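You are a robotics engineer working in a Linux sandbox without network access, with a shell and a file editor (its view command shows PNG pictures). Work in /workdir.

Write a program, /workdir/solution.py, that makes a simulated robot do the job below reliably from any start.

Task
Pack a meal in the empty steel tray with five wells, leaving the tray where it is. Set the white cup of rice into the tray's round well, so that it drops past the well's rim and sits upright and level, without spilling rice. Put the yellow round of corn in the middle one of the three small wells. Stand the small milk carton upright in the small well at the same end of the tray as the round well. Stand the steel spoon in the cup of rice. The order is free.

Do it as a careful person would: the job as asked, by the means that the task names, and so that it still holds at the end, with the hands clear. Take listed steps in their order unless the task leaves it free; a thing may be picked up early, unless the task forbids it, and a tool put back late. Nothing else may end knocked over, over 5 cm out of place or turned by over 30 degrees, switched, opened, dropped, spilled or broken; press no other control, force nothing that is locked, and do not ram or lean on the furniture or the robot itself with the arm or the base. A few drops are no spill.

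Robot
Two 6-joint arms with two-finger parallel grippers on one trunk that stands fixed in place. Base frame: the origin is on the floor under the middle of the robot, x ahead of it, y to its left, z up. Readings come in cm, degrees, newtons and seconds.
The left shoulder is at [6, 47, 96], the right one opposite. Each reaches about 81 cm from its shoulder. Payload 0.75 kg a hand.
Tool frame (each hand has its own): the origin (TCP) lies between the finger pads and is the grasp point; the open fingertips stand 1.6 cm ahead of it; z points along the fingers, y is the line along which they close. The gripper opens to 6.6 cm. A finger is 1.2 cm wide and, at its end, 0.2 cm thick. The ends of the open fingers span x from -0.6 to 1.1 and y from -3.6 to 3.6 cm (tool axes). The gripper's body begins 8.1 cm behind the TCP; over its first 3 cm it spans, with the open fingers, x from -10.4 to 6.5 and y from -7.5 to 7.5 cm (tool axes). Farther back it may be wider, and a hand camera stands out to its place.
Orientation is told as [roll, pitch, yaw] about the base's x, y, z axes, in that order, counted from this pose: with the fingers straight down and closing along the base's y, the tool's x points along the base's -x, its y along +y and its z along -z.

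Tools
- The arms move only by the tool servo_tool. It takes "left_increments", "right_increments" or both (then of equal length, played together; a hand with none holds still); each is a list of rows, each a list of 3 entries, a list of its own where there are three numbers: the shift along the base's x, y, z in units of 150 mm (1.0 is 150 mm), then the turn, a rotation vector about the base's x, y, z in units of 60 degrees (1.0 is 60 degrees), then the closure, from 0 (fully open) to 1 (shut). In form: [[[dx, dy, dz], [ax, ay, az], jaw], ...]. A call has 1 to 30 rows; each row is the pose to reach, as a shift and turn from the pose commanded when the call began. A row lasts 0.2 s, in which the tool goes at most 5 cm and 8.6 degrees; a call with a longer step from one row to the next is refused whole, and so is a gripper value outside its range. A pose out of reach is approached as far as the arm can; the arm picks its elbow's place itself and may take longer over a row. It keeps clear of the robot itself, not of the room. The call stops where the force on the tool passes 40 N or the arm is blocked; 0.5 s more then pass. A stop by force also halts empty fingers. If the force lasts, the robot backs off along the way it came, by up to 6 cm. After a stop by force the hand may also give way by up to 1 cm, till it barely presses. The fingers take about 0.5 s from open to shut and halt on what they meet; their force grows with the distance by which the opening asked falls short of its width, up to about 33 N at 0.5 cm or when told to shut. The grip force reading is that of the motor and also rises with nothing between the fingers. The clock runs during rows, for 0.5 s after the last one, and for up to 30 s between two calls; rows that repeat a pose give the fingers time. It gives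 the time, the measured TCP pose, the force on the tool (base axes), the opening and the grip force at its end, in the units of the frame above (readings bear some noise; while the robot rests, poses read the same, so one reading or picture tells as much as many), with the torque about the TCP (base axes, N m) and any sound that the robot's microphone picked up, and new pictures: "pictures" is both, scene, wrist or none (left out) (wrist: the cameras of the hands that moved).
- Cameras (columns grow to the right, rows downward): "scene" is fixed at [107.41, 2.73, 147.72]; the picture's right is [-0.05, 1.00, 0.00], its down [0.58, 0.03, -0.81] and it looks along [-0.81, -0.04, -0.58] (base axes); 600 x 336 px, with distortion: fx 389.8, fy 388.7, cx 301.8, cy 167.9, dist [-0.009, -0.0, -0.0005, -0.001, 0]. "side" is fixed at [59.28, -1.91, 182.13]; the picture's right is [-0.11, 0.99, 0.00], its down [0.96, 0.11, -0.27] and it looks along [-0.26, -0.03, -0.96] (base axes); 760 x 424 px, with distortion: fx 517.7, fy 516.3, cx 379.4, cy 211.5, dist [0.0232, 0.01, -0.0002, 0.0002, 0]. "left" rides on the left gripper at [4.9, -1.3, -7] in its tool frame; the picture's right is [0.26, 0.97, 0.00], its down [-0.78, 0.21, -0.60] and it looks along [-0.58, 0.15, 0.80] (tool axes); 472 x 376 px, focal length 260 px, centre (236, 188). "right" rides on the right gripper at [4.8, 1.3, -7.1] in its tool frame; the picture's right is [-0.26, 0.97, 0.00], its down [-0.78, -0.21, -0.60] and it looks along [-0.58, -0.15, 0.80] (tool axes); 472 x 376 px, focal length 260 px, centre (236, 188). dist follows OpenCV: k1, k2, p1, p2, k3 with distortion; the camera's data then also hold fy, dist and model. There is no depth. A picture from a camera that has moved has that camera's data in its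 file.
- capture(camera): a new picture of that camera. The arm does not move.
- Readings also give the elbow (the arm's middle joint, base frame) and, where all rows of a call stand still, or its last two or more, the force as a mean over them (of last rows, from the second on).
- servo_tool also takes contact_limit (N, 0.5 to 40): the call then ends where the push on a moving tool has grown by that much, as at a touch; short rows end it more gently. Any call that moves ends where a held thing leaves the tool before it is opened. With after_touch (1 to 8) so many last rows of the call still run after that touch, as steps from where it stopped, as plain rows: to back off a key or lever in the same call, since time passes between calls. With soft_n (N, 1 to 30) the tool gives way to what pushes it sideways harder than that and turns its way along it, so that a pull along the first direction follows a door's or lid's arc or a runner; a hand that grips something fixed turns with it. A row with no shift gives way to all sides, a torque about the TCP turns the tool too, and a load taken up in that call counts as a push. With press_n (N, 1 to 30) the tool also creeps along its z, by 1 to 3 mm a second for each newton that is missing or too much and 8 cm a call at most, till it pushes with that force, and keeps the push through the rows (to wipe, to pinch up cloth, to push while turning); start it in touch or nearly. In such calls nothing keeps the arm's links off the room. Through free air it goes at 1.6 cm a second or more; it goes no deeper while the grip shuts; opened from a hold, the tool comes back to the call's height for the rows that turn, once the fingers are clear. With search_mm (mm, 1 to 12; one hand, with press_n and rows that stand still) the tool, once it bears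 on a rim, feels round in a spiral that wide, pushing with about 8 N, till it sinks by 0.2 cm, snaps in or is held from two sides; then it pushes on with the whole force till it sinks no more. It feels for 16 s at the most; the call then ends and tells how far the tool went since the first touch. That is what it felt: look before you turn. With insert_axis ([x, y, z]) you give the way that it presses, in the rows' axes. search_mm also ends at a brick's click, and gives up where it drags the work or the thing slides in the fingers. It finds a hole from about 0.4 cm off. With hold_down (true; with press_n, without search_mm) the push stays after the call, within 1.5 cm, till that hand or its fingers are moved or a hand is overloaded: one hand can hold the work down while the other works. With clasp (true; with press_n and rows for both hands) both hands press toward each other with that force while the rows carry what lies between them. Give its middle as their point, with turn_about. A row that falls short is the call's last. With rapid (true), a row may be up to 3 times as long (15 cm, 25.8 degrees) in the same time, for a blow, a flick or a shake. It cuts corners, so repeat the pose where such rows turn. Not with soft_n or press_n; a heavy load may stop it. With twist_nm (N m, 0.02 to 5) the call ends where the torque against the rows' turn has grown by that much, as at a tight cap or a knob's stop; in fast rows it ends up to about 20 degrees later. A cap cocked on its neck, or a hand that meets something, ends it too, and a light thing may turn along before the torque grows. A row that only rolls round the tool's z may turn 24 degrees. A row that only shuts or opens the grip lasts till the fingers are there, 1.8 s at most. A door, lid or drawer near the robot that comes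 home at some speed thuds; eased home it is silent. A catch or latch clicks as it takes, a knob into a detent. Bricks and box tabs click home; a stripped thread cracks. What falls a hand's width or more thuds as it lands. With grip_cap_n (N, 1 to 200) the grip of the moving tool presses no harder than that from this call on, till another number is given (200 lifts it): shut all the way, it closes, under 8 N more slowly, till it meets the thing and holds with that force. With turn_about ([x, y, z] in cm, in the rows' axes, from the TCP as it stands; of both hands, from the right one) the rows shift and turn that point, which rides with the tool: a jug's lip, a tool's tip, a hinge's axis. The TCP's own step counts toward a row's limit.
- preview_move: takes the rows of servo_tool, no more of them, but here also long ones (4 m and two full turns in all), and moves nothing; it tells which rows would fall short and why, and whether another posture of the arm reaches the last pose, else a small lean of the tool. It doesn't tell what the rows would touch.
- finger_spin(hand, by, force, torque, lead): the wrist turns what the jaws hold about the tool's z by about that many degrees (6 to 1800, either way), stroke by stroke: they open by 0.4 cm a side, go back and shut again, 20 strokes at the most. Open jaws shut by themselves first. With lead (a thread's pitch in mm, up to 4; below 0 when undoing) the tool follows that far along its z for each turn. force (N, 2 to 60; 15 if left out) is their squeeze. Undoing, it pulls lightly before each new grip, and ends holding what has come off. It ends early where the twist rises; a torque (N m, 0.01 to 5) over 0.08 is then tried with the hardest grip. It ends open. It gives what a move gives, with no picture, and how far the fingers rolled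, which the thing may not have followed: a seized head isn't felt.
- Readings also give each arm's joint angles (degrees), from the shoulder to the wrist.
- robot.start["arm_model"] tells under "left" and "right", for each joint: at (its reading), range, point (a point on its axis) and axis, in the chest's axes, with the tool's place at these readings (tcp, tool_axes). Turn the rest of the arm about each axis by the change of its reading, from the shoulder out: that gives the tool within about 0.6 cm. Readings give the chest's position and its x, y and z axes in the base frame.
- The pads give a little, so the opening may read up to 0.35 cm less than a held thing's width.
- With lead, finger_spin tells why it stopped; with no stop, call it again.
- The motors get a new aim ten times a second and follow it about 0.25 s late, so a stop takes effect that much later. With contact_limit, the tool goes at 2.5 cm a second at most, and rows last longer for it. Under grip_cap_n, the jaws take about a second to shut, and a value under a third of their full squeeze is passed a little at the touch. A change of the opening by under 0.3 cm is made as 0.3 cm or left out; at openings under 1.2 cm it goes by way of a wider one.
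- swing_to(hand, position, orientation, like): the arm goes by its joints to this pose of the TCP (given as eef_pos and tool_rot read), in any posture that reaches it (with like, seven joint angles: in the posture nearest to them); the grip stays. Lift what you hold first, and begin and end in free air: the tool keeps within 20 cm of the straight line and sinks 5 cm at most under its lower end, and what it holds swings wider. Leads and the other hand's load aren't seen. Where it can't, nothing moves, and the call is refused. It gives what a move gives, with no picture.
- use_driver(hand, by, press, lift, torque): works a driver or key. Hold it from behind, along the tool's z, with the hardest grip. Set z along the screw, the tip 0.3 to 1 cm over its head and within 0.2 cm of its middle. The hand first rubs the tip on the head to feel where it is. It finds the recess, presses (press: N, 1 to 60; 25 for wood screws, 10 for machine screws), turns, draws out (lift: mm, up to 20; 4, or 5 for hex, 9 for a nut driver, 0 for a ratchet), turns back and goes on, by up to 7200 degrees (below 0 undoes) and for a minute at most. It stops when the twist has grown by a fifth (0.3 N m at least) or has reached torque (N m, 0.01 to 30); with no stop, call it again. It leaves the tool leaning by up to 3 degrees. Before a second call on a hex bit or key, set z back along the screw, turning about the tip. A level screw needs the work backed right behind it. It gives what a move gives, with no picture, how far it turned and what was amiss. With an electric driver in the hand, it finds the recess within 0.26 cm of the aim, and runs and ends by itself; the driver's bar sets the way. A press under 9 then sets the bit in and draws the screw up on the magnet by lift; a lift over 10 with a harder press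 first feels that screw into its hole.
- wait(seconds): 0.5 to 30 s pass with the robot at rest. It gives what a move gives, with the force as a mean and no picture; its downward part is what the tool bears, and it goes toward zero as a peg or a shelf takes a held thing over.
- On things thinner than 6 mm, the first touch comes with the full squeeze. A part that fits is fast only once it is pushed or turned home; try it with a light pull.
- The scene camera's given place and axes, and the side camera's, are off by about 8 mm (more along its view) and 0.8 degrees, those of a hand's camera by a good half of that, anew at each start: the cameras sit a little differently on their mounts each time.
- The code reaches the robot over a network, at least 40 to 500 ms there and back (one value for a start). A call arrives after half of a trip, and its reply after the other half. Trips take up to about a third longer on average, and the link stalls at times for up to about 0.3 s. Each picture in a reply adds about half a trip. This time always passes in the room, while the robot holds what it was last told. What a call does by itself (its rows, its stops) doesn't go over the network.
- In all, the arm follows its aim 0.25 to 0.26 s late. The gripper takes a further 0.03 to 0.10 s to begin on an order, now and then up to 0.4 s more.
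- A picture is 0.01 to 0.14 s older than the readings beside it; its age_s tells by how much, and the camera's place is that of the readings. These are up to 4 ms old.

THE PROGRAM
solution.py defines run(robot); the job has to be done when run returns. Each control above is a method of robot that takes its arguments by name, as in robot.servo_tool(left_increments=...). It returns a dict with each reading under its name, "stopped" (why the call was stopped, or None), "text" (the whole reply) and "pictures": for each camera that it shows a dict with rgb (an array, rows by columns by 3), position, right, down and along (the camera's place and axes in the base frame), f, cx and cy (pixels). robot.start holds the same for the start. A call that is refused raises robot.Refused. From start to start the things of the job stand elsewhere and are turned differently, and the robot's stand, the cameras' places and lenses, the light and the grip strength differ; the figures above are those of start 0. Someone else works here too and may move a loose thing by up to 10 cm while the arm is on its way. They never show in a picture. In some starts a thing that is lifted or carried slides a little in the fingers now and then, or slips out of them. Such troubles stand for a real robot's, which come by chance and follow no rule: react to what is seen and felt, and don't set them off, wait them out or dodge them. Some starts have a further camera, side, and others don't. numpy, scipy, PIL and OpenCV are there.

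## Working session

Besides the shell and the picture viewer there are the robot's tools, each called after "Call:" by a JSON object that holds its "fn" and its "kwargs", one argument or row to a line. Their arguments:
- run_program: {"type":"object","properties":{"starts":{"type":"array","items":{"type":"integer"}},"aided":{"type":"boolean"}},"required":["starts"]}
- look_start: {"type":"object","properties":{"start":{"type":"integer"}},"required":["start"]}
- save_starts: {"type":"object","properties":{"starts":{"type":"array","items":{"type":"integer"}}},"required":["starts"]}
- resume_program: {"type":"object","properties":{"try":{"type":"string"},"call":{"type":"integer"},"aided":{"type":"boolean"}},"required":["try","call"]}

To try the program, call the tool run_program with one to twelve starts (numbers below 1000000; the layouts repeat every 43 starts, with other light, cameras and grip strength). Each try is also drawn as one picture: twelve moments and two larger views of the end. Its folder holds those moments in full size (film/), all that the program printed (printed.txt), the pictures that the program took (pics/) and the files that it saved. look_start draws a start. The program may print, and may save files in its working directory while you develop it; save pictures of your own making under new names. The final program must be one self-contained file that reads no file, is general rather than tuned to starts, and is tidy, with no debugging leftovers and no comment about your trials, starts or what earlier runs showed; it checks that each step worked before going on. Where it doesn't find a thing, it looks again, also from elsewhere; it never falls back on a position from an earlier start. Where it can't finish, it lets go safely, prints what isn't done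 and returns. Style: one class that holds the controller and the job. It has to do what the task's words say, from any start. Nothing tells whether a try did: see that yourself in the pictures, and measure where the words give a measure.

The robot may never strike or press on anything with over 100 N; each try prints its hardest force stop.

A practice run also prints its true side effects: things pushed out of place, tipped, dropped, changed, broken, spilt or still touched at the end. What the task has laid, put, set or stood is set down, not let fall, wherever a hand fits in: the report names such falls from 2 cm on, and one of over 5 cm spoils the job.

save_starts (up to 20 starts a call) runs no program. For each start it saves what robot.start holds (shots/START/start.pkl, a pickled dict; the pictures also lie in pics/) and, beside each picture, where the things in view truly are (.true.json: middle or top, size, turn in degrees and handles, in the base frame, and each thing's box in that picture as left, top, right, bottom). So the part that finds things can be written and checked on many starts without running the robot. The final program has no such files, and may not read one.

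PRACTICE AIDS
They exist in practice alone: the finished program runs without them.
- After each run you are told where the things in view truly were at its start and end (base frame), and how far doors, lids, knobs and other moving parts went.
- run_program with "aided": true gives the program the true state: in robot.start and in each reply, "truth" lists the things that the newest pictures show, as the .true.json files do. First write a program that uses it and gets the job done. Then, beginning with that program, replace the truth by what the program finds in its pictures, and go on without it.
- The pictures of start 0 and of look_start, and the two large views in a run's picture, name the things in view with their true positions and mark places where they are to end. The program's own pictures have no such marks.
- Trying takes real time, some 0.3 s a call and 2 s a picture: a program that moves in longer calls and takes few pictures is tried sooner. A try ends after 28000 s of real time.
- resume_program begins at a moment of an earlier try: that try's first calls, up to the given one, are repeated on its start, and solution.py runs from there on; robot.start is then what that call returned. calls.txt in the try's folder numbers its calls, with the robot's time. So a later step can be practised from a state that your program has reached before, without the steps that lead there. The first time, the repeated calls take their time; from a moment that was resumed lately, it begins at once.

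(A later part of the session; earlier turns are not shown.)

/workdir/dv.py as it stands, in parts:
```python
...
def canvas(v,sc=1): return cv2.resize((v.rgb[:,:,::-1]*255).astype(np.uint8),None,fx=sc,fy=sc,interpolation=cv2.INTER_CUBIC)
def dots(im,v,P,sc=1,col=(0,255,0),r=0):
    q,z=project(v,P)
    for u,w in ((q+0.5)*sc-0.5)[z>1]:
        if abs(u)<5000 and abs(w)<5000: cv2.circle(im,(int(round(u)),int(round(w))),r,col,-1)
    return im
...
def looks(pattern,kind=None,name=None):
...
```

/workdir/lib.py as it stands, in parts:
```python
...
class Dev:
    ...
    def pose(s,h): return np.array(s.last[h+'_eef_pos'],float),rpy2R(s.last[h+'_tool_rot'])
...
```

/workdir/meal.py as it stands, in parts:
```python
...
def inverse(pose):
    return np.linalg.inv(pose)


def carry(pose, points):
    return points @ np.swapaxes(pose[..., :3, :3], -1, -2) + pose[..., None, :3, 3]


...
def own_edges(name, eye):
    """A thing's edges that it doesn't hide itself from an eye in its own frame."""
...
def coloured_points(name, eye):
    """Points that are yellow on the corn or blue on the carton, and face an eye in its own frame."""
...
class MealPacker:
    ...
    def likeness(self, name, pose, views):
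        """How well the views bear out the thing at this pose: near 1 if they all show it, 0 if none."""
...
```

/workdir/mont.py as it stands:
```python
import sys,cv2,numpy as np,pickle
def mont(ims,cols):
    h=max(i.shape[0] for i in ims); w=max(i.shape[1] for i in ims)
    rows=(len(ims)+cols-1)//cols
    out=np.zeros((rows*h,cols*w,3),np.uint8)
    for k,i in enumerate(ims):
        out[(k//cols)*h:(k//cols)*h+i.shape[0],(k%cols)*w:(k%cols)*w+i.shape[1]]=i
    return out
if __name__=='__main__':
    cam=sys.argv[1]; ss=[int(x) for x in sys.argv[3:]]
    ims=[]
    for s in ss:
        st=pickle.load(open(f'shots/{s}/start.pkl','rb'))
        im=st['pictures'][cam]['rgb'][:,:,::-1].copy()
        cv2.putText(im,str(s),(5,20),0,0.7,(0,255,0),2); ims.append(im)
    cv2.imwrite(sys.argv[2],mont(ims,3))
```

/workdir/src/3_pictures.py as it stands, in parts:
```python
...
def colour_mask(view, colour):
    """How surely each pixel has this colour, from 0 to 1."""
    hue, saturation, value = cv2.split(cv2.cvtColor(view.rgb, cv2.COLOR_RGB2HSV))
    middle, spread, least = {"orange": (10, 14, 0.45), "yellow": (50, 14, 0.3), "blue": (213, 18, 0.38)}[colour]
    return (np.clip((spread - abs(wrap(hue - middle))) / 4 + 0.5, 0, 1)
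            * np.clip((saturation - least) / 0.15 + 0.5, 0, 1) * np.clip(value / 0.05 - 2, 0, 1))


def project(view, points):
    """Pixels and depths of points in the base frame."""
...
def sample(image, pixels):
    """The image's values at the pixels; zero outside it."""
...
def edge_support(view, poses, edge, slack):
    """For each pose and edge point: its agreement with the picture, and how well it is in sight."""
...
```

```bash
cd /workdir && cat src/4_control.py; cat dv.py t25.py t27.py
```

```text
# ---------------------------------------------------------------- the robot and the job

class Setback(Exception):
    """A step did not work out; the job goes on from a fresh look."""


# Unknowns of the calibration, six to a block, with the spread that each has at first.
UNKNOWNS = {"tray": (2, 2, 0.01, 0.01, 0.01, 3),
            "scene": (1, 1, 1, 0.7, 0.7, 0.7), "side": (1, 1, 1, 0.7, 0.7, 0.7),
            **{(hand, "joints"): (1.1, 1.1, 1.1, 2, 2.5, 2) for hand in HANDS},
            **{(hand, "mount"): (0.4, 0.4, 0.4, 0.4, 0.4, 0.4) for hand in HANDS},
            **{(name, "play"): (0.1, 0.1, 0.1, 0.2, 0.2, 0.2) for name in HANDS},
            **{(name, "play"): (0.1, 0.1, 0.1, 0.05, 0.05, 0.05) for name in ("scene", "side")}}
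BLOCK = {key: slice(6 * i, 6 * i + 6) for i, key in enumerate(UNKNOWNS)}
SPREAD = np.concatenate(list(UNKNOWNS.values()))

COLOURS = {"corn": "yellow", "carton": "blue"}
WELL_OF = {"corn": "middle", "cup": "round", "carton": "corner"}

# How far a thing may be from a guess of its pose, as spreads of shift and turn.
ON_COUNTER = (0.6, 0.6, 0.05, 0.1, 0.1, 5)
CLOSE_UP = (0.7, 0.7, 0.25, 0.3, 0.3, 5)
LOOSE = (0.8, 0.8, 0.5, 5, 5, 6)
# Likenesses from which a thing is taken as seen: where it was expected, and anywhere.
CONFIRMED, FOUND = 0.28, 0.38

# How each thing is held: the opening on the way there, the squeeze, the usual width and the
# widths that tell of a sound grip, how much wider the fingers go to let go, how far it may
# slide and turn in them (tool axes), and the larger swings about the pinch that are tried.
GRIP = {"corn": Record(approach=OPENING, force=5, width=4.8, least=4.0, most=5.2, release=0.7,
                       slide=(0.3, 0.1, 0.3, 1, 4, 1), swings=(0,)),
        "cup": Record(approach=4.6, force=25, width=1.5, least=0.8, most=2.3, release=1.6,
                      slide=(0.4, 0.3, 0.5, 4, 5, 4), swings=(0, 15, 30, 45, 60)),
        "carton": Record(approach=OPENING, force=6, width=4.0, least=2.7, most=4.4, release=1.6,
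                         slide=(0.4, 0.1, 0.4, 1, 4, 1), swings=(0, -20, 20, -45, 45, -70, 70)),
        "spoon": Record(approach=2.8, force=25, width=1.1, least=0.45, most=1.7, release=1.8,
                        slide=(0.5, 0.1, 0.3, 1, 7, 2), swings=(0, -18, 18, -36, 36))}
CUP_PINCH = 4.5                         # from the cup's axis
PARKED = {hand: shift(27, -33 * MIRROR[hand], 114) @ pointing(50 * MIRROR[hand], 0) for hand in HANDS}
LOOK_DISTANCE = 10.0
LIFT = 7.0
SPOON_LEAN, SPOON_FOOT = 20.0, 0.8
BLOCKED = 18.0                          # N upward on a sinking tool, more than friction makes
MOST_TRIES = 7                          # for each thing


class MealPacker:
    def __init__(self, robot):
        self.robot = robot
        self.readings = dict(robot.start)
        pictures = robot.start["pictures"]
        self.fixed_cameras = [name for name in ("scene", "side") if name in pictures]
        self.mount = {h: inverse(self.read_pose(h)) @ camera_pose(pictures[h]) for h in HANDS}
        self.blank_view = {h: make_view(h, pictures[h]) for h in HANDS}      # in the tool frame
        for hand, view in self.blank_view.items():
            view.pose = self.mount[hand]
            for side in (-1, 1):
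                cover(view, finger_points(OPENING, side), 10)
        self.aim = {h: self.read_pose(h) for h in HANDS}
        self.closure = {h: 1 - self.width(h) / OPENING for h in HANDS}
        self.state = np.zeros(len(SPREAD))
        self.covariance = np.diag(SPREAD ** 2)
        self.tray_found_at = None
        self.usual_tray_fit = 0.0   # in the fixed cameras
        self.station = None         # the near corner of the cup sealer's foot
        self.poses = {}             # where the things are, as far as that is known
        self.last_seen = {}         # where the things were that have to be found again
        self.parked = set()
        self.held = {}              # hand: (name, the thing's pose in the tool frame)
        self.unchecked = None       # (hand, name) from letting go till the result is seen
        self.tries = dict.fromkeys(THINGS, 0)

    # ------------------------------------------------------------ readings

    def read_pose(self, hand):
        roll, pitch, yaw = self.readings[f"{hand}_tool_rot"]
        return (shift(*self.readings[f"{hand}_eef_pos"])
                @ spin("z", yaw) @ spin("y", pitch) @ spin("x", roll) @ POINTING_DOWN)

    def joints(self, hand):
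        return np.delete(np.array(self.readings[f"{hand}_joint angles"], float), 2)

    def width(self, hand):
        return self.readings[f"{hand}_grip_width"]

    def corrected(self, hand, read, joints, state):
        """Where a tool truly is that reads this pose at these joint angles."""
        true = forward(hand, joints + state[..., BLOCK[hand, "joints"]])[2]
        return stepped(true @ inverse(forward(hand, joints)[2]) @ read, state[..., BLOCK[hand, "play"]])

    def tool(self, hand):
        return self.corrected(hand, self.read_pose(hand), self.joints(hand), self.state)

    # ------------------------------------------------------------ calibration

    def tray_pose(self, state):
        return stepped(self.tray_found_at, state[..., BLOCK["tray"]])

    def view_tool(self, view, state):
        return self.corrected(view.name, view.given @ inverse(self.mount[view.name]), view.joints, state)

    def view_pose(self, view, state):
        if view.name not in HANDS:
            return stepped(view.given, state[..., BLOCK[view.name]] + state[..., BLOCK[view.name, "play"]])
        error = shift(*FINGERTIP) @ pose_of(state[..., BLOCK[view.name, "mount"]]) @ shift(*-FINGERTIP)
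        return self.view_tool(view, state) @ error @ self.mount[view.name]

    def forget(self, key):
        part = BLOCK[key]
        self.state[part] = 0
        self.covariance[part] = self.covariance[:, part] = 0
        self.covariance[part, part] = np.diag(SPREAD[part] ** 2)

    def loosen_tray(self):
        """Allows for a nudge that the tray may have had."""
        self.covariance[BLOCK["tray"], BLOCK["tray"]] += np.diag(np.square((0.2, 0.2, 0, 0, 0, 0.6)))

    def calibrate(self, view, edge, pose_at, least):
        """Kalman update from a thing of known pose in the view; tells how well its edges fit."""
        states = self.state + 0.01 * np.vstack([np.zeros(len(SPREAD)), np.eye(len(SPREAD))])
        cameras, things = self.view_pose(view, states), pose_at(states)
        view.pose, pose = cameras[0], things[0]
        slope = step_between(pose, view.pose @ inverse(cameras[1:]) @ things[1:]).T / 0.01
        spread = slope @ self.covariance @ slope.T + 1e-6 * np.eye(6)
        size = np.sqrt(np.linalg.eigvalsh(spread[:3, :3])[-1])
        slack = np.clip(size / 4, 0.1, 0.5)
        steps = scatter(2 * spread, 4000 if size > 0.8 else 600)
        support, in_sight = np.mean(edge_support(view, stepped(pose, steps), edge[::2], slack), -1)
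        if in_sight[0] < (0.35 if size > 0.8 else 0.15):
            return 0.0
        fits = [fit_edges([(view, edge)], pose, spread, (slack, slack / 2, 0.06, 0.04), steps[k])
                for k in np.argsort(-support)[:5 if size > 0.8 else 2]]
        support, in_sight = np.mean(edge_support(view, stepped(pose, np.array([f[0] for f in fits])), edge, 0.08), -1)
        step, left = fits[support.argmax()]
        quality = support.max() / max(in_sight[support.argmax()], 0.1)
        if quality > least and step @ np.linalg.solve(spread, step) < 36:
            gain = self.covariance @ slope.T @ np.linalg.inv(spread)
            self.state = self.state + gain @ step
            self.covariance = self.covariance - gain @ (spread - left) @ gain.T
            view.pose = self.view_pose(view, self.state)
        return quality

    def place_view(self, view, fingers=False):
        """Sets the view's camera pose, as well as the open fingers and the tray in it allow."""
        self.forget((view.name, "play"))
        free = view.free
        if fingers and view.name in HANDS:
            view.free = np.ones_like(free)
            self.calibrate(view, finger_edges(OPENING), lambda states: self.view_tool(view, states), 0.4)
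        if self.tray_found_at is not None:
            view.free = free.copy()
            loads = [(name, self.tool(hand) @ in_hand) for hand, (name, in_hand) in self.held.items()]
            for name, pose in loads + list(self.poses.items()):
                if name in ("cup", "carton"):
                    cover(view, carry(pose, hull_points(name)), 2)
            view.tray_fit = self.calibrate(view, TRAY_EDGES, self.tray_pose, 0.3)
            self.poses["tray"] = self.tray_pose(self.state)
        view.free = free

    def recalibrate(self, views):
        """Goes over the views once more, from the present estimate and with none of its certainty."""
        estimate, self.covariance = self.state.copy(), np.diag(SPREAD ** 2)
        for view in views:
            self.place_view(view, True)
        self.state = self.state - self.covariance @ (estimate / SPREAD ** 2)
        for view in views:
            self.place_view(view)

    def take_view(self, name, fingers=False):
        view = make_view(name, self.robot.capture(camera=name)["pictures"][name])
        if name in HANDS:
            view.joints = self.joints(name)
        view.pose = self.view_pose(view, self.state)
        self.cover_robot(view)
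        self.place_view(view, fingers)
        return view

    def cover_robot(self, view):
        for hand in HANDS:
            tool = self.tool(hand)
            for side in (-1, 1):
                cover(view, carry(tool, finger_points(self.width(hand), side)), 4)
            if hand != view.name:
                for part in HAND_PARTS:
                    cover(view, carry(tool, part), 5)
                elbow, wrist, _ = forward(hand, self.joints(hand))
                cube = block(*[(-3.5, 3.5)] * 3)
                for a, b in ((SHOULDER[hand], elbow[:3, 3]), (elbow[:3, 3], wrist[:3, 3])):
                    cover(view, np.vstack([a + cube, b + cube]), 3)

    # ------------------------------------------------------------ free room

    @contextmanager
    def supposing(self, name, pose):
        """Has a thing at another pose, or off the map if that is None, for the time of a with block."""
        actual = self.poses
        self.poses = {key: value for key, value in {**actual, name: pose}.items() if value is not None}
        yield
        self.poses = actual

    def distance(self, points, skip=()):
        """From points to the nearest of the counter, its fixtures and the things on it."""
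        flat = points.reshape(-1, 3)
        nearest = np.full(len(flat), 99.0) if "counter" in skip else flat[:, 2] - COUNTER
        if self.station is None:
            nearest = np.minimum(nearest - 11, box_distance(flat, (50, -70, 0), (200, -28, 130)))
        else:
            for low, high in FIXTURES + self.station:
                near = np.flatnonzero(((flat > low - 9) & (flat < high + 9)).all(1))
                nearest[near] = np.minimum(nearest[near], box_distance(flat[near], low, high))
        for name, pose in self.poses.items():
            if name not in skip:
                near = np.flatnonzero(abs(flat - pose[:3, 3]).max(1) < (26 if name == "tray" else 16))
                nearest[near] = np.minimum(nearest[near], distance_to(name, carry(inverse(pose), flat[near])))
        return nearest.reshape(points.shape[:-1])

    def body_room(self, hand, tools):
        """Room around the gripper's body and the forearm, with the other hand parked."""
        elbow, wrist, _ = forward(hand, joints_for(hand, tools)[0])
        arm = elbow[:, None, :3, 3] + np.linspace(0.4, 1, 5)[:, None] * (wrist - elbow)[:, None, :3, 3]
        points = np.concatenate([carry(tools, np.vstack(HAND_PARTS)), arm], 1)
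        to_other = box_distance(carry(inverse(PARKED[other_hand(hand)]), points), (-12, -9, -26), (8, 9, 3))
        room = np.minimum(self.distance(points), to_other)
        room[:, -arm.shape[1]:] -= 4.5
        return room.min(1)

    def finger_room(self, tools, width, skip=()):
        points = np.vstack([finger_points(width, side) for side in (-1, 1)])
        return self.distance(carry(tools, points), skip).min(1)

    def room(self, hand, tools):
        """Room around the hand as it is now, with what it holds."""
        room = np.minimum(self.body_room(hand, tools), self.finger_room(tools, self.width(hand)))
        if hand in self.held:
            name, in_hand = self.held[hand]
            room = np.minimum(room, self.distance(carry(tools @ in_hand, hull_points(name))).min(1))
        return room

    # ------------------------------------------------------------ motion

    def servo(self, hand, aims, **options):
        """Plays the aims as rows. Tells why the robot stopped short, if it did."""
        for first in range(0, len(aims), 25):
            part = aims[first:first + 25]
            rows = [[(s[:3] / 15).tolist(), (s[3:] / 60).tolist(), self.closure[hand]]
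                    for s in step_between(self.aim[hand], part)]
            reply = self.robot.servo_tool(**{f"{hand}_increments": rows}, **options)
            self.readings.update(reply)
            if reply["stopped"]:
                self.aim[hand] = self.read_pose(hand)
                return reply["stopped"]
            self.aim[hand] = part[-1]
        return None

    def play(self, hand, path, pace):
        """Follows a finely sampled path at up to pace cm a row."""
        for _ in range(3):
            stop = self.servo(hand, paced(path, pace))
            if not stop:
                return
            self.log("stop", hand, stop[:90], self.joints(hand))
            # Only in a stretched arm can the joints' friction alone read as a force that stops it.
            if "force" not in stop or self.joints(hand)[2] > 62:
                break
            nearest = norm(step_between(self.aim[hand], path) * (1, 1, 1, 0.3, 0.3, 0.3)).argmin()
            path = np.concatenate([self.aim[hand][None], path[nearest:]])
        raise Setback(f"the {hand} arm {stop.split(';')[0]}")

    def route(self, hand, start, goal, level):
        """Tool poses from start to goal over what is in the way. level: only turn about the vertical."""
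        def leg(a, b, count):
            share = np.linspace(0, 1, count)[:, None]
            if level:
                tools = stepped(a, share * step_between(a, b))
            else:
                qa, qb = joints_for(hand, a)[0], joints_for(hand, b)[0]
                tools = forward(hand, qa + share * (qb - qa))[2]
            tools[:, :3, 3] = wrist_point(a) + share * (wrist_point(b) - wrist_point(a)) + HAND * tools[:, :3, 2]
            return tools

        best, best_score = None, -np.inf
        for k, height in enumerate([0] + list(max(start[2, 3], goal[2, 3]) + np.array([0, 2, 4, 7, 10, 15, 21]))):
            a, b = (self.above(hand, end, height - end[2, 3]) if height > end[2, 3] else end for end in (start, goal))
            path = np.concatenate([leg(start, a, 8), leg(a, b, 50), leg(b, goal, 8)])
            room = self.room(hand, path)
            ends = min(room[0], room[-1], 1.0)
            score = min(room[8:-8].min(), 3.0) + 2 * min(room.min() - ends, 0) - 0.05 * k
            score += min(joints_for(hand, path)[1].min() + 1, 0)
            if score > best_score:
                best, best_score = path, score
        return best, best_score

    def travel(self, hand, goal, pace=3.5):
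        """A long move through free air; it ends within a centimetre or two of the goal."""
        self.forget((hand, "play"))
        self.parked.discard(hand)
        level = hand in self.held and self.held[hand][0] != "spoon"
        path, score = self.route(hand, self.tool(hand), goal, level)
        if score < 0.3:
            raise Setback(f"no free way for the {hand} arm")
        path = forward(hand, joints_for(hand, path)[0] - self.state[BLOCK[hand, "joints"]])[2]
        # The soft joints leave the tool low after a rise and high after a descent.
        share = np.linspace(0, 1, len(path))[:, None]
        lead = np.maximum(1 - 6 * share, 0) * step_between(path[0], self.aim[hand])
        lead[:, 2] += np.interp(share[:, 0], (0, 0.1, 0.85, 1), (0, 1.2, 1.2, 0))
        self.play(hand, self.within_reach(hand, stepped(path, lead)), pace)
        lead = step_between(self.read_pose(hand), self.aim[hand])
        self.aim[hand] = stepped(self.read_pose(hand), np.clip(lead, (-1, -1, -2.5, -4, -4, -4), (1, 1, 3, 4, 4, 4)))

    def within_reach(self, hand, tools, spare=0.3):
        """Draws tool poses in, at their own height, till the arm has this much reach to spare."""
        x, y, z = np.moveaxis(wrist_point(tools) - SHOULDER[hand], -1, 0)
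        excess = np.maximum(1 - np.sqrt(np.maximum((REACH - spare) ** 2 - z * z, 1)) / np.hypot(x, y), 0)
        return shift(-x * excess, -y * excess) @ tools

    def creep(self, hand, goal, tries=1, within=0.15):
        """A short straight move by what is missing to the goal, made again while it falls short.

        Tells whether the way was free: False where the tool has come down on something.
        """
        for attempt in range(tries):
            missing = step_between(self.tool(hand), goal)
            if attempt and norm(missing[:3]) < within and norm(missing[3:]) < 12 * within:
                break
            path = stepped(self.aim[hand], np.linspace(0, 1, 12)[:, None] * missing)
            self.play(hand, self.within_reach(hand, path), 1.5)
            if self.readings[f"{hand}_force"][2] > BLOCKED:
                return False
        return True

    def touch_down(self, hand, direction, seconds):
        """Lets the tool sink along a direction till it, or what it holds, bears lightly on something."""
        before = self.read_pose(hand)
        stop = self.servo(hand, np.array([self.aim[hand]] * round(seconds / 0.2)),
                          press_n=3, insert_axis=direction.tolist())
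        if not stop:
            self.aim[hand] = stepped(self.aim[hand], step_between(before, self.read_pose(hand)))

    def grip(self, hand, opening, force=200):
        self.closure[hand] = float(np.clip(1 - opening / OPENING, 0, 1))
        for _ in range(3):
            if not self.servo(hand, np.array([self.aim[hand]] * 3), grip_cap_n=force):
                break

    def rise(self, hand, height=LIFT + 2):
        self.creep(hand, self.above(hand, self.tool(hand), height))

    def above(self, hand, tools, height=LIFT):
        """Poses above these, drawn in toward the shoulder where the arm is too short for them."""
        return self.within_reach(hand, lifted(tools, height), 1.9)

    def vantage(self, hand, points, distance, direction):
        """A free tool pose whose camera sees the points from about that far, along about that direction."""
        tools = pointing(*grid(np.arange(-180, 180, 15), (-20, -10, 0, 15, 30, 45), np.arange(-180, 180, 30)))
        sight = tools[:, :3, :3] @ self.mount[hand][:3, :3] @ (0, -0.25, 0.97)
        tools[:, :3, 3] = points.mean(0) - distance * sight - tools[:, :3, :3] @ self.mount[hand][:3, 3]
        joints, spare = joints_for(hand, tools)
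        blank = self.blank_view[hand]
        seen = sample(blank.free, project(blank, carry(inverse(tools), points))[0]).mean(1)
        score = (sight @ direction / norm(direction) + 0.7 * seen + 0.02 * np.minimum(spare, 5)
                 - 0.0003 * abs(joints - self.joints(hand)).sum(1))
        order = [k for k in np.argsort(-score) if spare[k] > 2.5 and sight[k, 2] < -0.45][:60]
        if order:
            for tool in tools[order][self.room(hand, tools[order]) > 3][:5]:
                if self.route(hand, self.tool(hand), tool, False)[1] > 0.5:
                    return tool
        return None

    def park(self, hand):
        if hand not in self.parked:
            self.travel(hand, PARKED[hand])
            self.parked.add(hand)

"""development helpers"""
from meal import *
import meal, pickle, glob, json, os, time
from mont import mont
np.set_printoptions(precision=2,suppress=True,linewidth=170)
KEY={'cup':'rice measuring cup','corn':'corn round','carton':'small plain milk carton','spoon':'tasting spoon','tray':'steel meal tray'}
def shot(s):
    st=pickle.load(open(f'/workdir/shots/{s}/start.pkl','rb')); d={}
    for f in glob.glob(f'/workdir/shots/{s}/pics/*.true.json'):
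        for t in json.load(open(f))['things']: d[t['name']]=t
    return st,d
def true_pose(d,name):
    if name=='tray':
        if KEY['tray'] in d: t=d[KEY['tray']]; return standing(*t['centre'][:2],t['yaw'])
        t=d['left meal tray middle small well']; return standing(*t['top'][:2],t['yaw'])@shift(5.4)
    t=d[KEY[name]]; return standing(*t['centre'][:2],t['yaw'],COUNTER if name=='spoon' else t['foot_top_z'][0])
def offset(d): return np.round((np.array(d['counter cloth']['centre'][:2])-(39.4,31.8))/5)*5
def canvas(v,sc=1): return cv2.resize((v.rgb[:,:,::-1]*255).astype(np.uint8),None,fx=sc,fy=sc,interpolation=cv2.INTER_CUBIC)
def dots(im,v,P,sc=1,col=(0,255,0),r=0):
    q,z=project(v,P)
    for u,w in ((q+0.5)*sc-0.5)[z>1]:
        if abs(u)<5000 and abs(w)<5000: cv2.circle(im,(int(round(u)),int(round(w))),r,col,-1)
    return im
def wire(lo,hi):
    c=block(*zip(lo,hi)); return np.vstack([line_edge(a,b,0.3)[:,:3] for i,a in enumerate(c) for b in c[:i] if (a!=b).sum()==1])
def fixed_view(st,d,n):
    v=make_view(n,st['pictures'][n]); T=true_pose(d,'tray'); C=np.diag([1.5,1.5,1,.5,.5,.8])**2
    S=scatter(C,1500); k=edge_support(v,stepped(T,S),TRAY_EDGES[::2],0.3)[0].sum(1).argmax()
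    x,_=fit_edges([(v,TRAY_EDGES)],T,C,(.3,.2,.1),S[k]); v.pose=T@inverse(stepped(T,x))@v.pose; return v
import harness
def replay(run,drop=()):
    r=harness.Replay(run,drop); m=MealPacker(r); return r,m,m.survey()
def srun(run): return int(run.split('start')[1])
def err(name,T,m_tray,d):
    t=m_tray@inverse(true_pose(d,'tray'))@true_pose(d,name); e=step_between(t,T); a=wrap(yaw_of(T)-yaw_of(t))
    a={'carton':(a+90)%180-90,'spoon':a}.get(name,0); return norm(e[:2]),a
def looks(pattern,kind=None,name=None):
    for f in sorted(glob.glob('/tmp/looks/'+pattern+'.pkl')):
        for L in pickle.load(open(f,'rb')):
            if (kind and L['kind']!=kind) or (name and L['name']!=name): continue
            views=[]
            for d in L['views']:
                rgb=cv2.imdecode(d['rgb'],1); P=d['pose']
                v=make_view(d['name'],dict(rgb=rgb,position=P[:3,3],right=P[:3,0],down=P[:3,1],along=P[:3,2],f=d['focal'][0],fy=d['focal'][1],cx=d['centre'][0],cy=d['centre'][1],dist=d['lens']))
                v.free=np.unpackbits(d['free'])[:rgb.shape[0]*rgb.shape[1]].reshape(rgb.shape[:2]).astype(np.float32); views.append(v)
            m=MealPacker.__new__(MealPacker); m.poses=L['poses']; m.station=L['station']; m.held=L['held']; m.last_seen={}; m.tool=L['tools'].get; m.tries=dict.fromkeys(THINGS,1)
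            yield Record(run=f.split('/')[-1][:-4],m=m,**{**L,'views':views})
def overlay(L,pose,sc=1,crop=None):
    ims=[]
    for v,edge in L.m.sights(L.name,pose,L.views):
        z=sc if v.name in HANDS else 3
        im=canvas(v,z); s,f=edge_support(v,pose,edge,0.1); P=carry(pose,edge[:,:3])
        dots(im,v,P[s>0.4],z,(0,255,0),1); dots(im,v,P[(s<=0.4)&(f>0.5)],z,(0,0,255),1)
        c=(project(v,P)[0].mean(0)*z).astype(int); h=170; im=np.pad(im,((h,h),(h,h),(0,0))); c=np.clip(c,0,(im.shape[1]-2*h,im.shape[0]-2*h))
        im=im[c[1]:c[1]+2*h,c[0]:c[0]+2*h].copy(); cv2.putText(im,f'{L.run[4:]} {L.k} {L.kind} {v.name}',(3,12),0,0.45,(0,255,255),1); ims.append(im)
    return ims
"""dumps the state and the views at each look of recorded runs (replayed with the code of that run)"""
import sys,importlib.util
spec=importlib.util.spec_from_file_location('meal',sys.argv[1]); meal=importlib.util.module_from_spec(spec); sys.modules['meal']=meal; spec.loader.exec_module(meal)
from dv import *
import io,contextlib,copy,inspect as I
os.makedirs('/tmp/looks',exist_ok=True)
def slim(v):
    return dict(name=v.name,rgb=cv2.imencode('.png',(v.rgb*255+.5).astype(np.uint8))[1],pose=v.pose,focal=v.focal,centre=v.centre,lens=v.lens,free=np.packbits(v.free>0.5))
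class M(MealPacker):
    out=None
    def dump(s,kind,name,pose,views):
        s.out.append(dict(kind=kind,k=s.robot.k,name=name,pose=pose,poses=dict(s.poses),station=s.station,views=[slim(v) for v in views],truth=s.robot.truth.get(KEY[name]),
            tools={h:s.tool(h) for h in HANDS},held=dict(s.held)))
    def fit_thing(s,name,guess,views,spread):
        f=super().fit_thing(name,guess,views,spread)
        if I.stack()[1].function=='adjust': s.dump('adjust',name,f[0],views)
        return f
    def fit_settled(s,name,views):
        f=super().fit_settled(name,views); s.dump('settled',name,f[0],views); return f
    def look_at_load(s,hand,views):
        n,ih=s.held[hand]; s.dump('load',n,s.tool(hand)@ih,views); super().look_at_load(hand,views)
    def search(s,name,views,within=True):
        f=super().search(name,views,within)
        if within is True: s.dump('search',name,f[0],views)
        return f
for run in sys.argv[2:]:
    r=harness.Replay(run); m=M(r); m.out=[]
    with contextlib.redirect_stdout(io.StringIO()):
        try: m.pack()
        except harness.End as e: print('diverged',run,e,file=sys.stderr)
    pickle.dump(m.out,open('/tmp/looks/'+run.split('/')[-1]+'.pkl','wb'))
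from dv import *
import sys,collections
R=collections.defaultdict(list)
for L in looks('015*'):
    if L.kind=='search' and L.k>40: continue
    pose=L.pose
    if L.kind=='load': pose,l=L.m.fit_thing(L.name,pose,L.views,(.3,.3,.3,2,2,2))
    elif L.kind=='adjust': pose,l=L.m.fit_thing(L.name,pose,L.views,CLOSE_UP)
    else: l=L.m.likeness(L.name,pose,L.views)
    R[L.kind+('1' if L.kind=='load' and len(L.views)==1 else ''),L.name].append(l)
for k in sorted(R): a=np.sort(R[k]); print(k,len(a),a[:4],np.median(a).round(2))
```

```bash
cd /workdir && ls runs | tail -12; sed -i 's/def look_at_load(s,hand,views):/def fit_load(s,n,tool,pose,views):/; s/n,ih=s.held\[hand\]; s.dump(.load.,n,s.tool(hand)@ih,views); super().look_at_load(hand,views)/f=super().fit_load(n,tool,pose,views); s.dump("load",n,f[0],views); return f/' t25.py && cat harness.py devrun.py; (time python t25.py /tmp/meal_016.py runs/016*start10 runs/016*start18 runs/016*start19) > /tmp/a.txt 2>&1 &
cd /workdir; sleep 1; python t25.py /tmp/meal_016.py runs/016*start1[67] runs/016*start2[012]; wait; cat /tmp/a.txt
```

```text
015_start14
015_start15
015_start3
015_start6
016_start10
016_start16
016_start17
016_start18
016_start19
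016_start20
016_start21
016_start22
"""development: records a run, and replays it"""
import pickle, sys, cv2, numpy as np, traceback, time
def pack(rep):
    d=dict(rep); d['pictures']={n:{**p,'rgb':cv2.imencode('.png',np.asarray(p['rgb']))[1]} for n,p in (rep.get('pictures') or {}).items()}; return d
def unpack(rep):
    d=dict(rep); d['pictures']={n:{**p,'rgb':cv2.imdecode(p['rgb'],1)} for n,p in rep['pictures'].items()}; return d
class Recorder:
    def __init__(s,robot,drop=()):
        s.r=robot; s.start=dict(robot.start); s.Refused=robot.Refused
        s.start['pictures']={n:p for n,p in s.start['pictures'].items() if n not in drop}
        s.log=[('start',{},pack(s.start))]; s.truth={}; s.note(s.start)
    def note(s,rep):
        for t in rep.get('truth') or []: s.truth[t['name']]=t
    def __getattr__(s,name):
        def call(**kw):
            rep=getattr(s.r,name)(**kw); s.log.append((name,kw,pack(rep))); s.note(rep); return rep
        return call
    def save(s): pickle.dump(s.log,open('log.pkl','wb'))
class End(BaseException): pass
class Replay:
    class Refused(Exception): pass
    def __init__(s,path,drop=()):
        s.log=pickle.load(open(path+'/log.pkl','rb')); s.start=unpack(s.log[0][2]); s.k=0; s.truth={}; s.note(s.start)
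        s.start['pictures']={n:p for n,p in s.start['pictures'].items() if n not in drop}
    note=Recorder.note
    def next(s,name,**kw):
        s.k+=1
        if s.k>=len(s.log) or s.log[s.k][0]!=name or kw.get('camera')!=s.log[s.k][1].get('camera'): raise End(s.k)
        rep=unpack(s.log[s.k][2]); s.note(rep); return rep
    def __getattr__(s,name): return lambda **kw: s.next(name,**kw)
def record(robot,job,drop=()):
    r=Recorder(robot,drop); out=sys.stdout; sys.stdout=open('out.txt','w')
    try: job(r)
    except Exception: traceback.print_exc(file=sys.stdout); print('CRASH',traceback.format_exc()[-300:],file=out)
    finally: r.save(); sys.stdout.close(); sys.stdout=out
"""development: the program with a log"""
import meal, harness, time, numpy as np
from meal import *
np.set_printoptions(precision=2,suppress=True,linewidth=170)
KEY={'cup':'rice measuring cup','corn':'corn round','carton':'small plain milk carton','spoon':'tasting spoon','tray':'steel meal tray'}
def fmt(m,name,x):
    if isinstance(x,Record):
        return f"{x.hand} m{x.margin:.2f} pick{x.pick[:3,3]} t{angle_from_up(-x.pick[:3,2]):.0f} put{x.put[:3,3]} t{angle_from_up(-x.put[:3,2]):.0f} e{x.early} {'RELAY' if x.spot is not None else ''}"
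    if isinstance(x,np.ndarray) and x.shape==(4,4):
        c=carry(x,np.array([[0,0,{'cup':3.5,'corn':1.8,'carton':4.75,'spoon':0.3,'tray':2.3}[name]]]))[0]
        s=f"{c} y{yaw_of(x):.0f} t{angle_from_up(x[:3,2]):.0f}"
        t=m.robot.truth.get(KEY[name])
        if t: s+=f" TRUE d{c-t['centre']} y{t['yaw']:.0f} t{t.get('tilt')}"
        return s
    if isinstance(x,(float,np.floating)): return f'{x:.2f}'
    return str(x)
class Logged(MealPacker):
    def log(s,tag,name,*what):
        print(f"[{getattr(s.robot,'k',None) if isinstance(s.robot,harness.Replay) else len(s.robot.log)-1} t{s.readings['t']:.0f}]",tag,name,*[fmt(s,name,x) for x in what],flush=True)
def job(r):
    t=time.process_time(); m=Logged(r); m.pack(); print('cpu',round(time.process_time()-t),'t',m.readings['t'])

real	5m18.815s
user	5m3.061s
sys	0m8.829s
```

```bash
cd /workdir && cat > t31.py <<'E'
from dv import *
import sys
ims=[]
for run,ks in (('016_start10',(120,160)),('016_start19',(80,120))):
    n=0
    for L in looks(run,'adjust','carton'):
        if n<2:
            n+=1; v=L.views[0]
            im=canvas(v,2); e=own_edges('carton',carry(inverse(L.pose),v.pose[None,:3,3])[0]); s,f=edge_support(v,L.pose,e,0.1); P=carry(L.pose,e[:,:3])
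            dots(im,v,P[s>0.4],2,(0,255,0),1); dots(im,v,P[(s<=0.4)&(f>0.5)],2,(0,0,255),1)
            cp=carry(L.pose,coloured_points('carton',carry(inverse(L.pose),v.pose[None,:3,3])[0])); dots(im,v,cp,2,(255,0,255),3)
            print(run,L.k,L.m.likeness('carton',L.pose,L.views),len(cp),sample(v.rgb,project(v,cp)[0])[:6], sample(colour_mask(v,'blue'),project(v,cp)[0]))
            ims.append(im)
cv2.imwrite('v/a.png',np.vstack([np.hstack(ims[:2]),np.hstack(ims[2:])]))
E
python t31.py; cat runs/016_start10/out.txt | cut -c1-200 | tail -50
```

```text
016_start10 129 0.26841102602934064 15 [[0.09 0.1  0.13]
 [0.09 0.11 0.16]
 [0.12 0.13 0.18]
 [0.1  0.11 0.14]
 [0.12 0.13 0.17]
 [0.09 0.12 0.17]] [0.2  0.57 0.34 0.   0.1  0.89 0.23 0.43 0.51 0.6  0.65 0.54 0.09 0.03 0.07]
016_start10 143 0.24345103091448964 15 [[0.07 0.08 0.11]
 [0.09 0.1  0.15]
 [0.1  0.12 0.16]
 [0.08 0.09 0.12]
 [0.1  0.1  0.14]
 [0.08 0.11 0.16]] [0.   0.07 0.43 0.09 0.01 0.99 0.23 0.63 1.   0.01 0.45 0.65 0.19 0.   0.2 ]
016_start19 89 0.10586197501902017 10 [[0.14 0.15 0.18]
 [0.15 0.16 0.19]
 [0.13 0.14 0.16]
 [0.12 0.14 0.17]
 [0.15 0.17 0.19]
 [0.14 0.15 0.18]] [0.  0.  0.  0.  0.  0.  0.  0.  0.  0.2]
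016_start19 101 0.07931375938302966 15 [[0.12 0.12 0.15]
 [0.13 0.15 0.17]
 [0.14 0.15 0.18]
 [0.1  0.11 0.14]
 [0.11 0.13 0.16]
 [0.12 0.13 0.17]] [0.   0.   0.   0.   0.   0.   0.   0.   0.01 0.   0.   0.   0.   0.   0.16]
[251 t554] at grip spoon [ 0.23 -0.04  1.33  0.91 -0.82 -0.28]
[252 t555] shut spoon 0.00 5.40
Setback: the spoon is not in the right hand.
[262 t574] believe spoon [ 35.83 -12.32  85.4 ] y-86 t4 TRUE d[0.73 0.08 0.2 ] y-85 t3 0.47
[262 t574] plan spoon right m0.32 pick[35.62 -8.53 86.45] t17 put[ 63.94 -11.84  96.47] t95 e0.0 
[264 t584] rival spoon [36.12 -8.97 85.3 ] y79 t0 TRUE d[1.02 3.43 0.1 ] y-85 t3 0.21
[264 t584] believe spoon [ 36.09 -12.32  85.39] y-84 t4 TRUE d[0.99 0.08 0.19] y-85 t3 0.39
[268 t593] rival spoon [ 43.62 -14.17  85.3 ] y65 t0 TRUE d[ 8.52 -1.77  0.1 ] y-85 t3 0.24
[268 t593] believe spoon [ 36.   -12.32  85.42] y-85 t4 TRUE d[0.9  0.08 0.22] y-85 t3 0.45
[274 t607] at grip spoon [ 0.05  0.17  1.45  1.03 -0.52 -0.12]
[275 t609] shut spoon 0.00 3.50
Setback: the spoon is not in the right hand.
[285 t628] believe spoon [ 35.85 -12.29  85.39] y-86 t4 TRUE d[0.75 0.11 0.19] y-85 t3 0.45
[285 t628] plan spoon right m0.32 pick[35.65 -8.5  86.43] t17 put[ 63.94 -11.84  96.47] t95 e0.0 
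[287 t638] rival spoon [36.44 -9.35 85.3 ] y81 t0 TRUE d[1.34 3.05 0.1 ] y-85 t3 0.22
[287 t638] believe spoon [ 36.09 -12.28  85.39] y-84 t4 TRUE d[0.99 0.12 0.19] y-85 t3 0.37
[291 t645] rival spoon [ 36.17 -11.02  85.3 ] y85 t0 TRUE d[1.07 1.38 0.1 ] y-85 t3 0.26
[291 t645] believe spoon [ 36.   -12.35  85.41] y-85 t4 TRUE d[0.9  0.05 0.21] y-85 t3 0.43
[297 t660] at grip spoon [ 0.11  0.13  1.45  0.62 -0.4   0.09]
[298 t662] shut spoon 0.00 4.20
Setback: the spoon is not in the right hand.
[308 t680] believe spoon [ 35.85 -12.28  85.38] y-86 t4 TRUE d[0.75 0.12 0.18] y-85 t3 0.48
[308 t680] plan spoon right m0.32 pick[35.64 -8.48 86.42] t17 put[ 63.94 -11.84  96.47] t95 e0.0 
[310 t690] rival spoon [36.4 -9.4 85.3] y83 t0 TRUE d[1.3 3.  0.1] y-85 t3 0.25
[310 t690] believe spoon [ 36.09 -12.23  85.38] y-84 t4 TRUE d[0.99 0.17 0.18] y-85 t3 0.36
[314 t698] rival spoon [ 36.17 -10.21  85.3 ] y72 t0 TRUE d[1.07 2.19 0.1 ] y-85 t3 0.29
[314 t698] believe spoon [ 36.01 -12.3   85.4 ] y-85 t4 TRUE d[0.91 0.1  0.2 ] y-85 t3 0.41
[320 t713] at grip spoon [ 0.21 -0.1   1.42  0.62 -0.38 -0.16]
[321 t714] shut spoon 0.00 0.10
Setback: the spoon is not in the right hand.
[331 t733] believe spoon [ 35.84 -12.26  85.38] y-86 t4 TRUE d[0.74 0.14 0.18] y-85 t3 0.48
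[331 t733] plan spoon right m0.32 pick[35.64 -8.47 86.43] t17 put[ 63.94 -11.84  96.47] t95 e0.0 
[333 t743] rival spoon [36.47 -9.31 85.3 ] y83 t0 TRUE d[1.37 3.09 0.1 ] y-85 t3 0.24
[333 t743] believe spoon [ 36.07 -12.28  85.38] y-84 t4 TRUE d[0.97 0.12 0.18] y-85 t3 0.39
[337 t751] rival spoon [ 36.44 -10.55  85.3 ] y78 t0 TRUE d[1.34 1.85 0.1 ] y-85 t3 0.29
[337 t751] believe spoon [ 36.02 -12.3   85.39] y-85 t4 TRUE d[0.92 0.1  0.19] y-85 t3 0.43
[343 t766] at grip spoon [-0.05  0.1   1.4   1.02 -0.26  0.34]
[344 t768] shut spoon 0.00 26.40
Setback: the spoon is not in the right hand.
[354 t786] believe spoon [ 35.86 -12.25  85.38] y-86 t4 TRUE d[0.76 0.15 0.18] y-85 t3 0.46
[354 t786] plan spoon right m0.29 pick[35.65 -8.45 86.42] t17 put[ 63.94 -11.84  96.47] t95 e0.0 
[356 t797] rival spoon [36.34 -9.38 85.3 ] y82 t0 TRUE d[1.24 3.02 0.1 ] y-85 t3 0.27
[356 t797] believe spoon [ 36.04 -12.27  85.38] y-84 t4 TRUE d[0.94 0.13 0.18] y-85 t3 0.39
[360 t805] rival spoon [ 44.02 -13.49  85.3 ] y68 t0 TRUE d[ 8.92 -1.09  0.1 ] y-85 t3 0.25
[360 t805] believe spoon [ 35.98 -12.28  85.39] y-85 t4 TRUE d[0.88 0.12 0.19] y-85 t3 0.43
[366 t819] at grip spoon [ 0.2  -0.    1.45  0.74 -0.57 -0.2 ]
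[367 t821] shut spoon 0.03 0.10
Setback: the spoon is not in the right hand.
Not done: the carton, the spoon.
cpu 155 t 830.7
```

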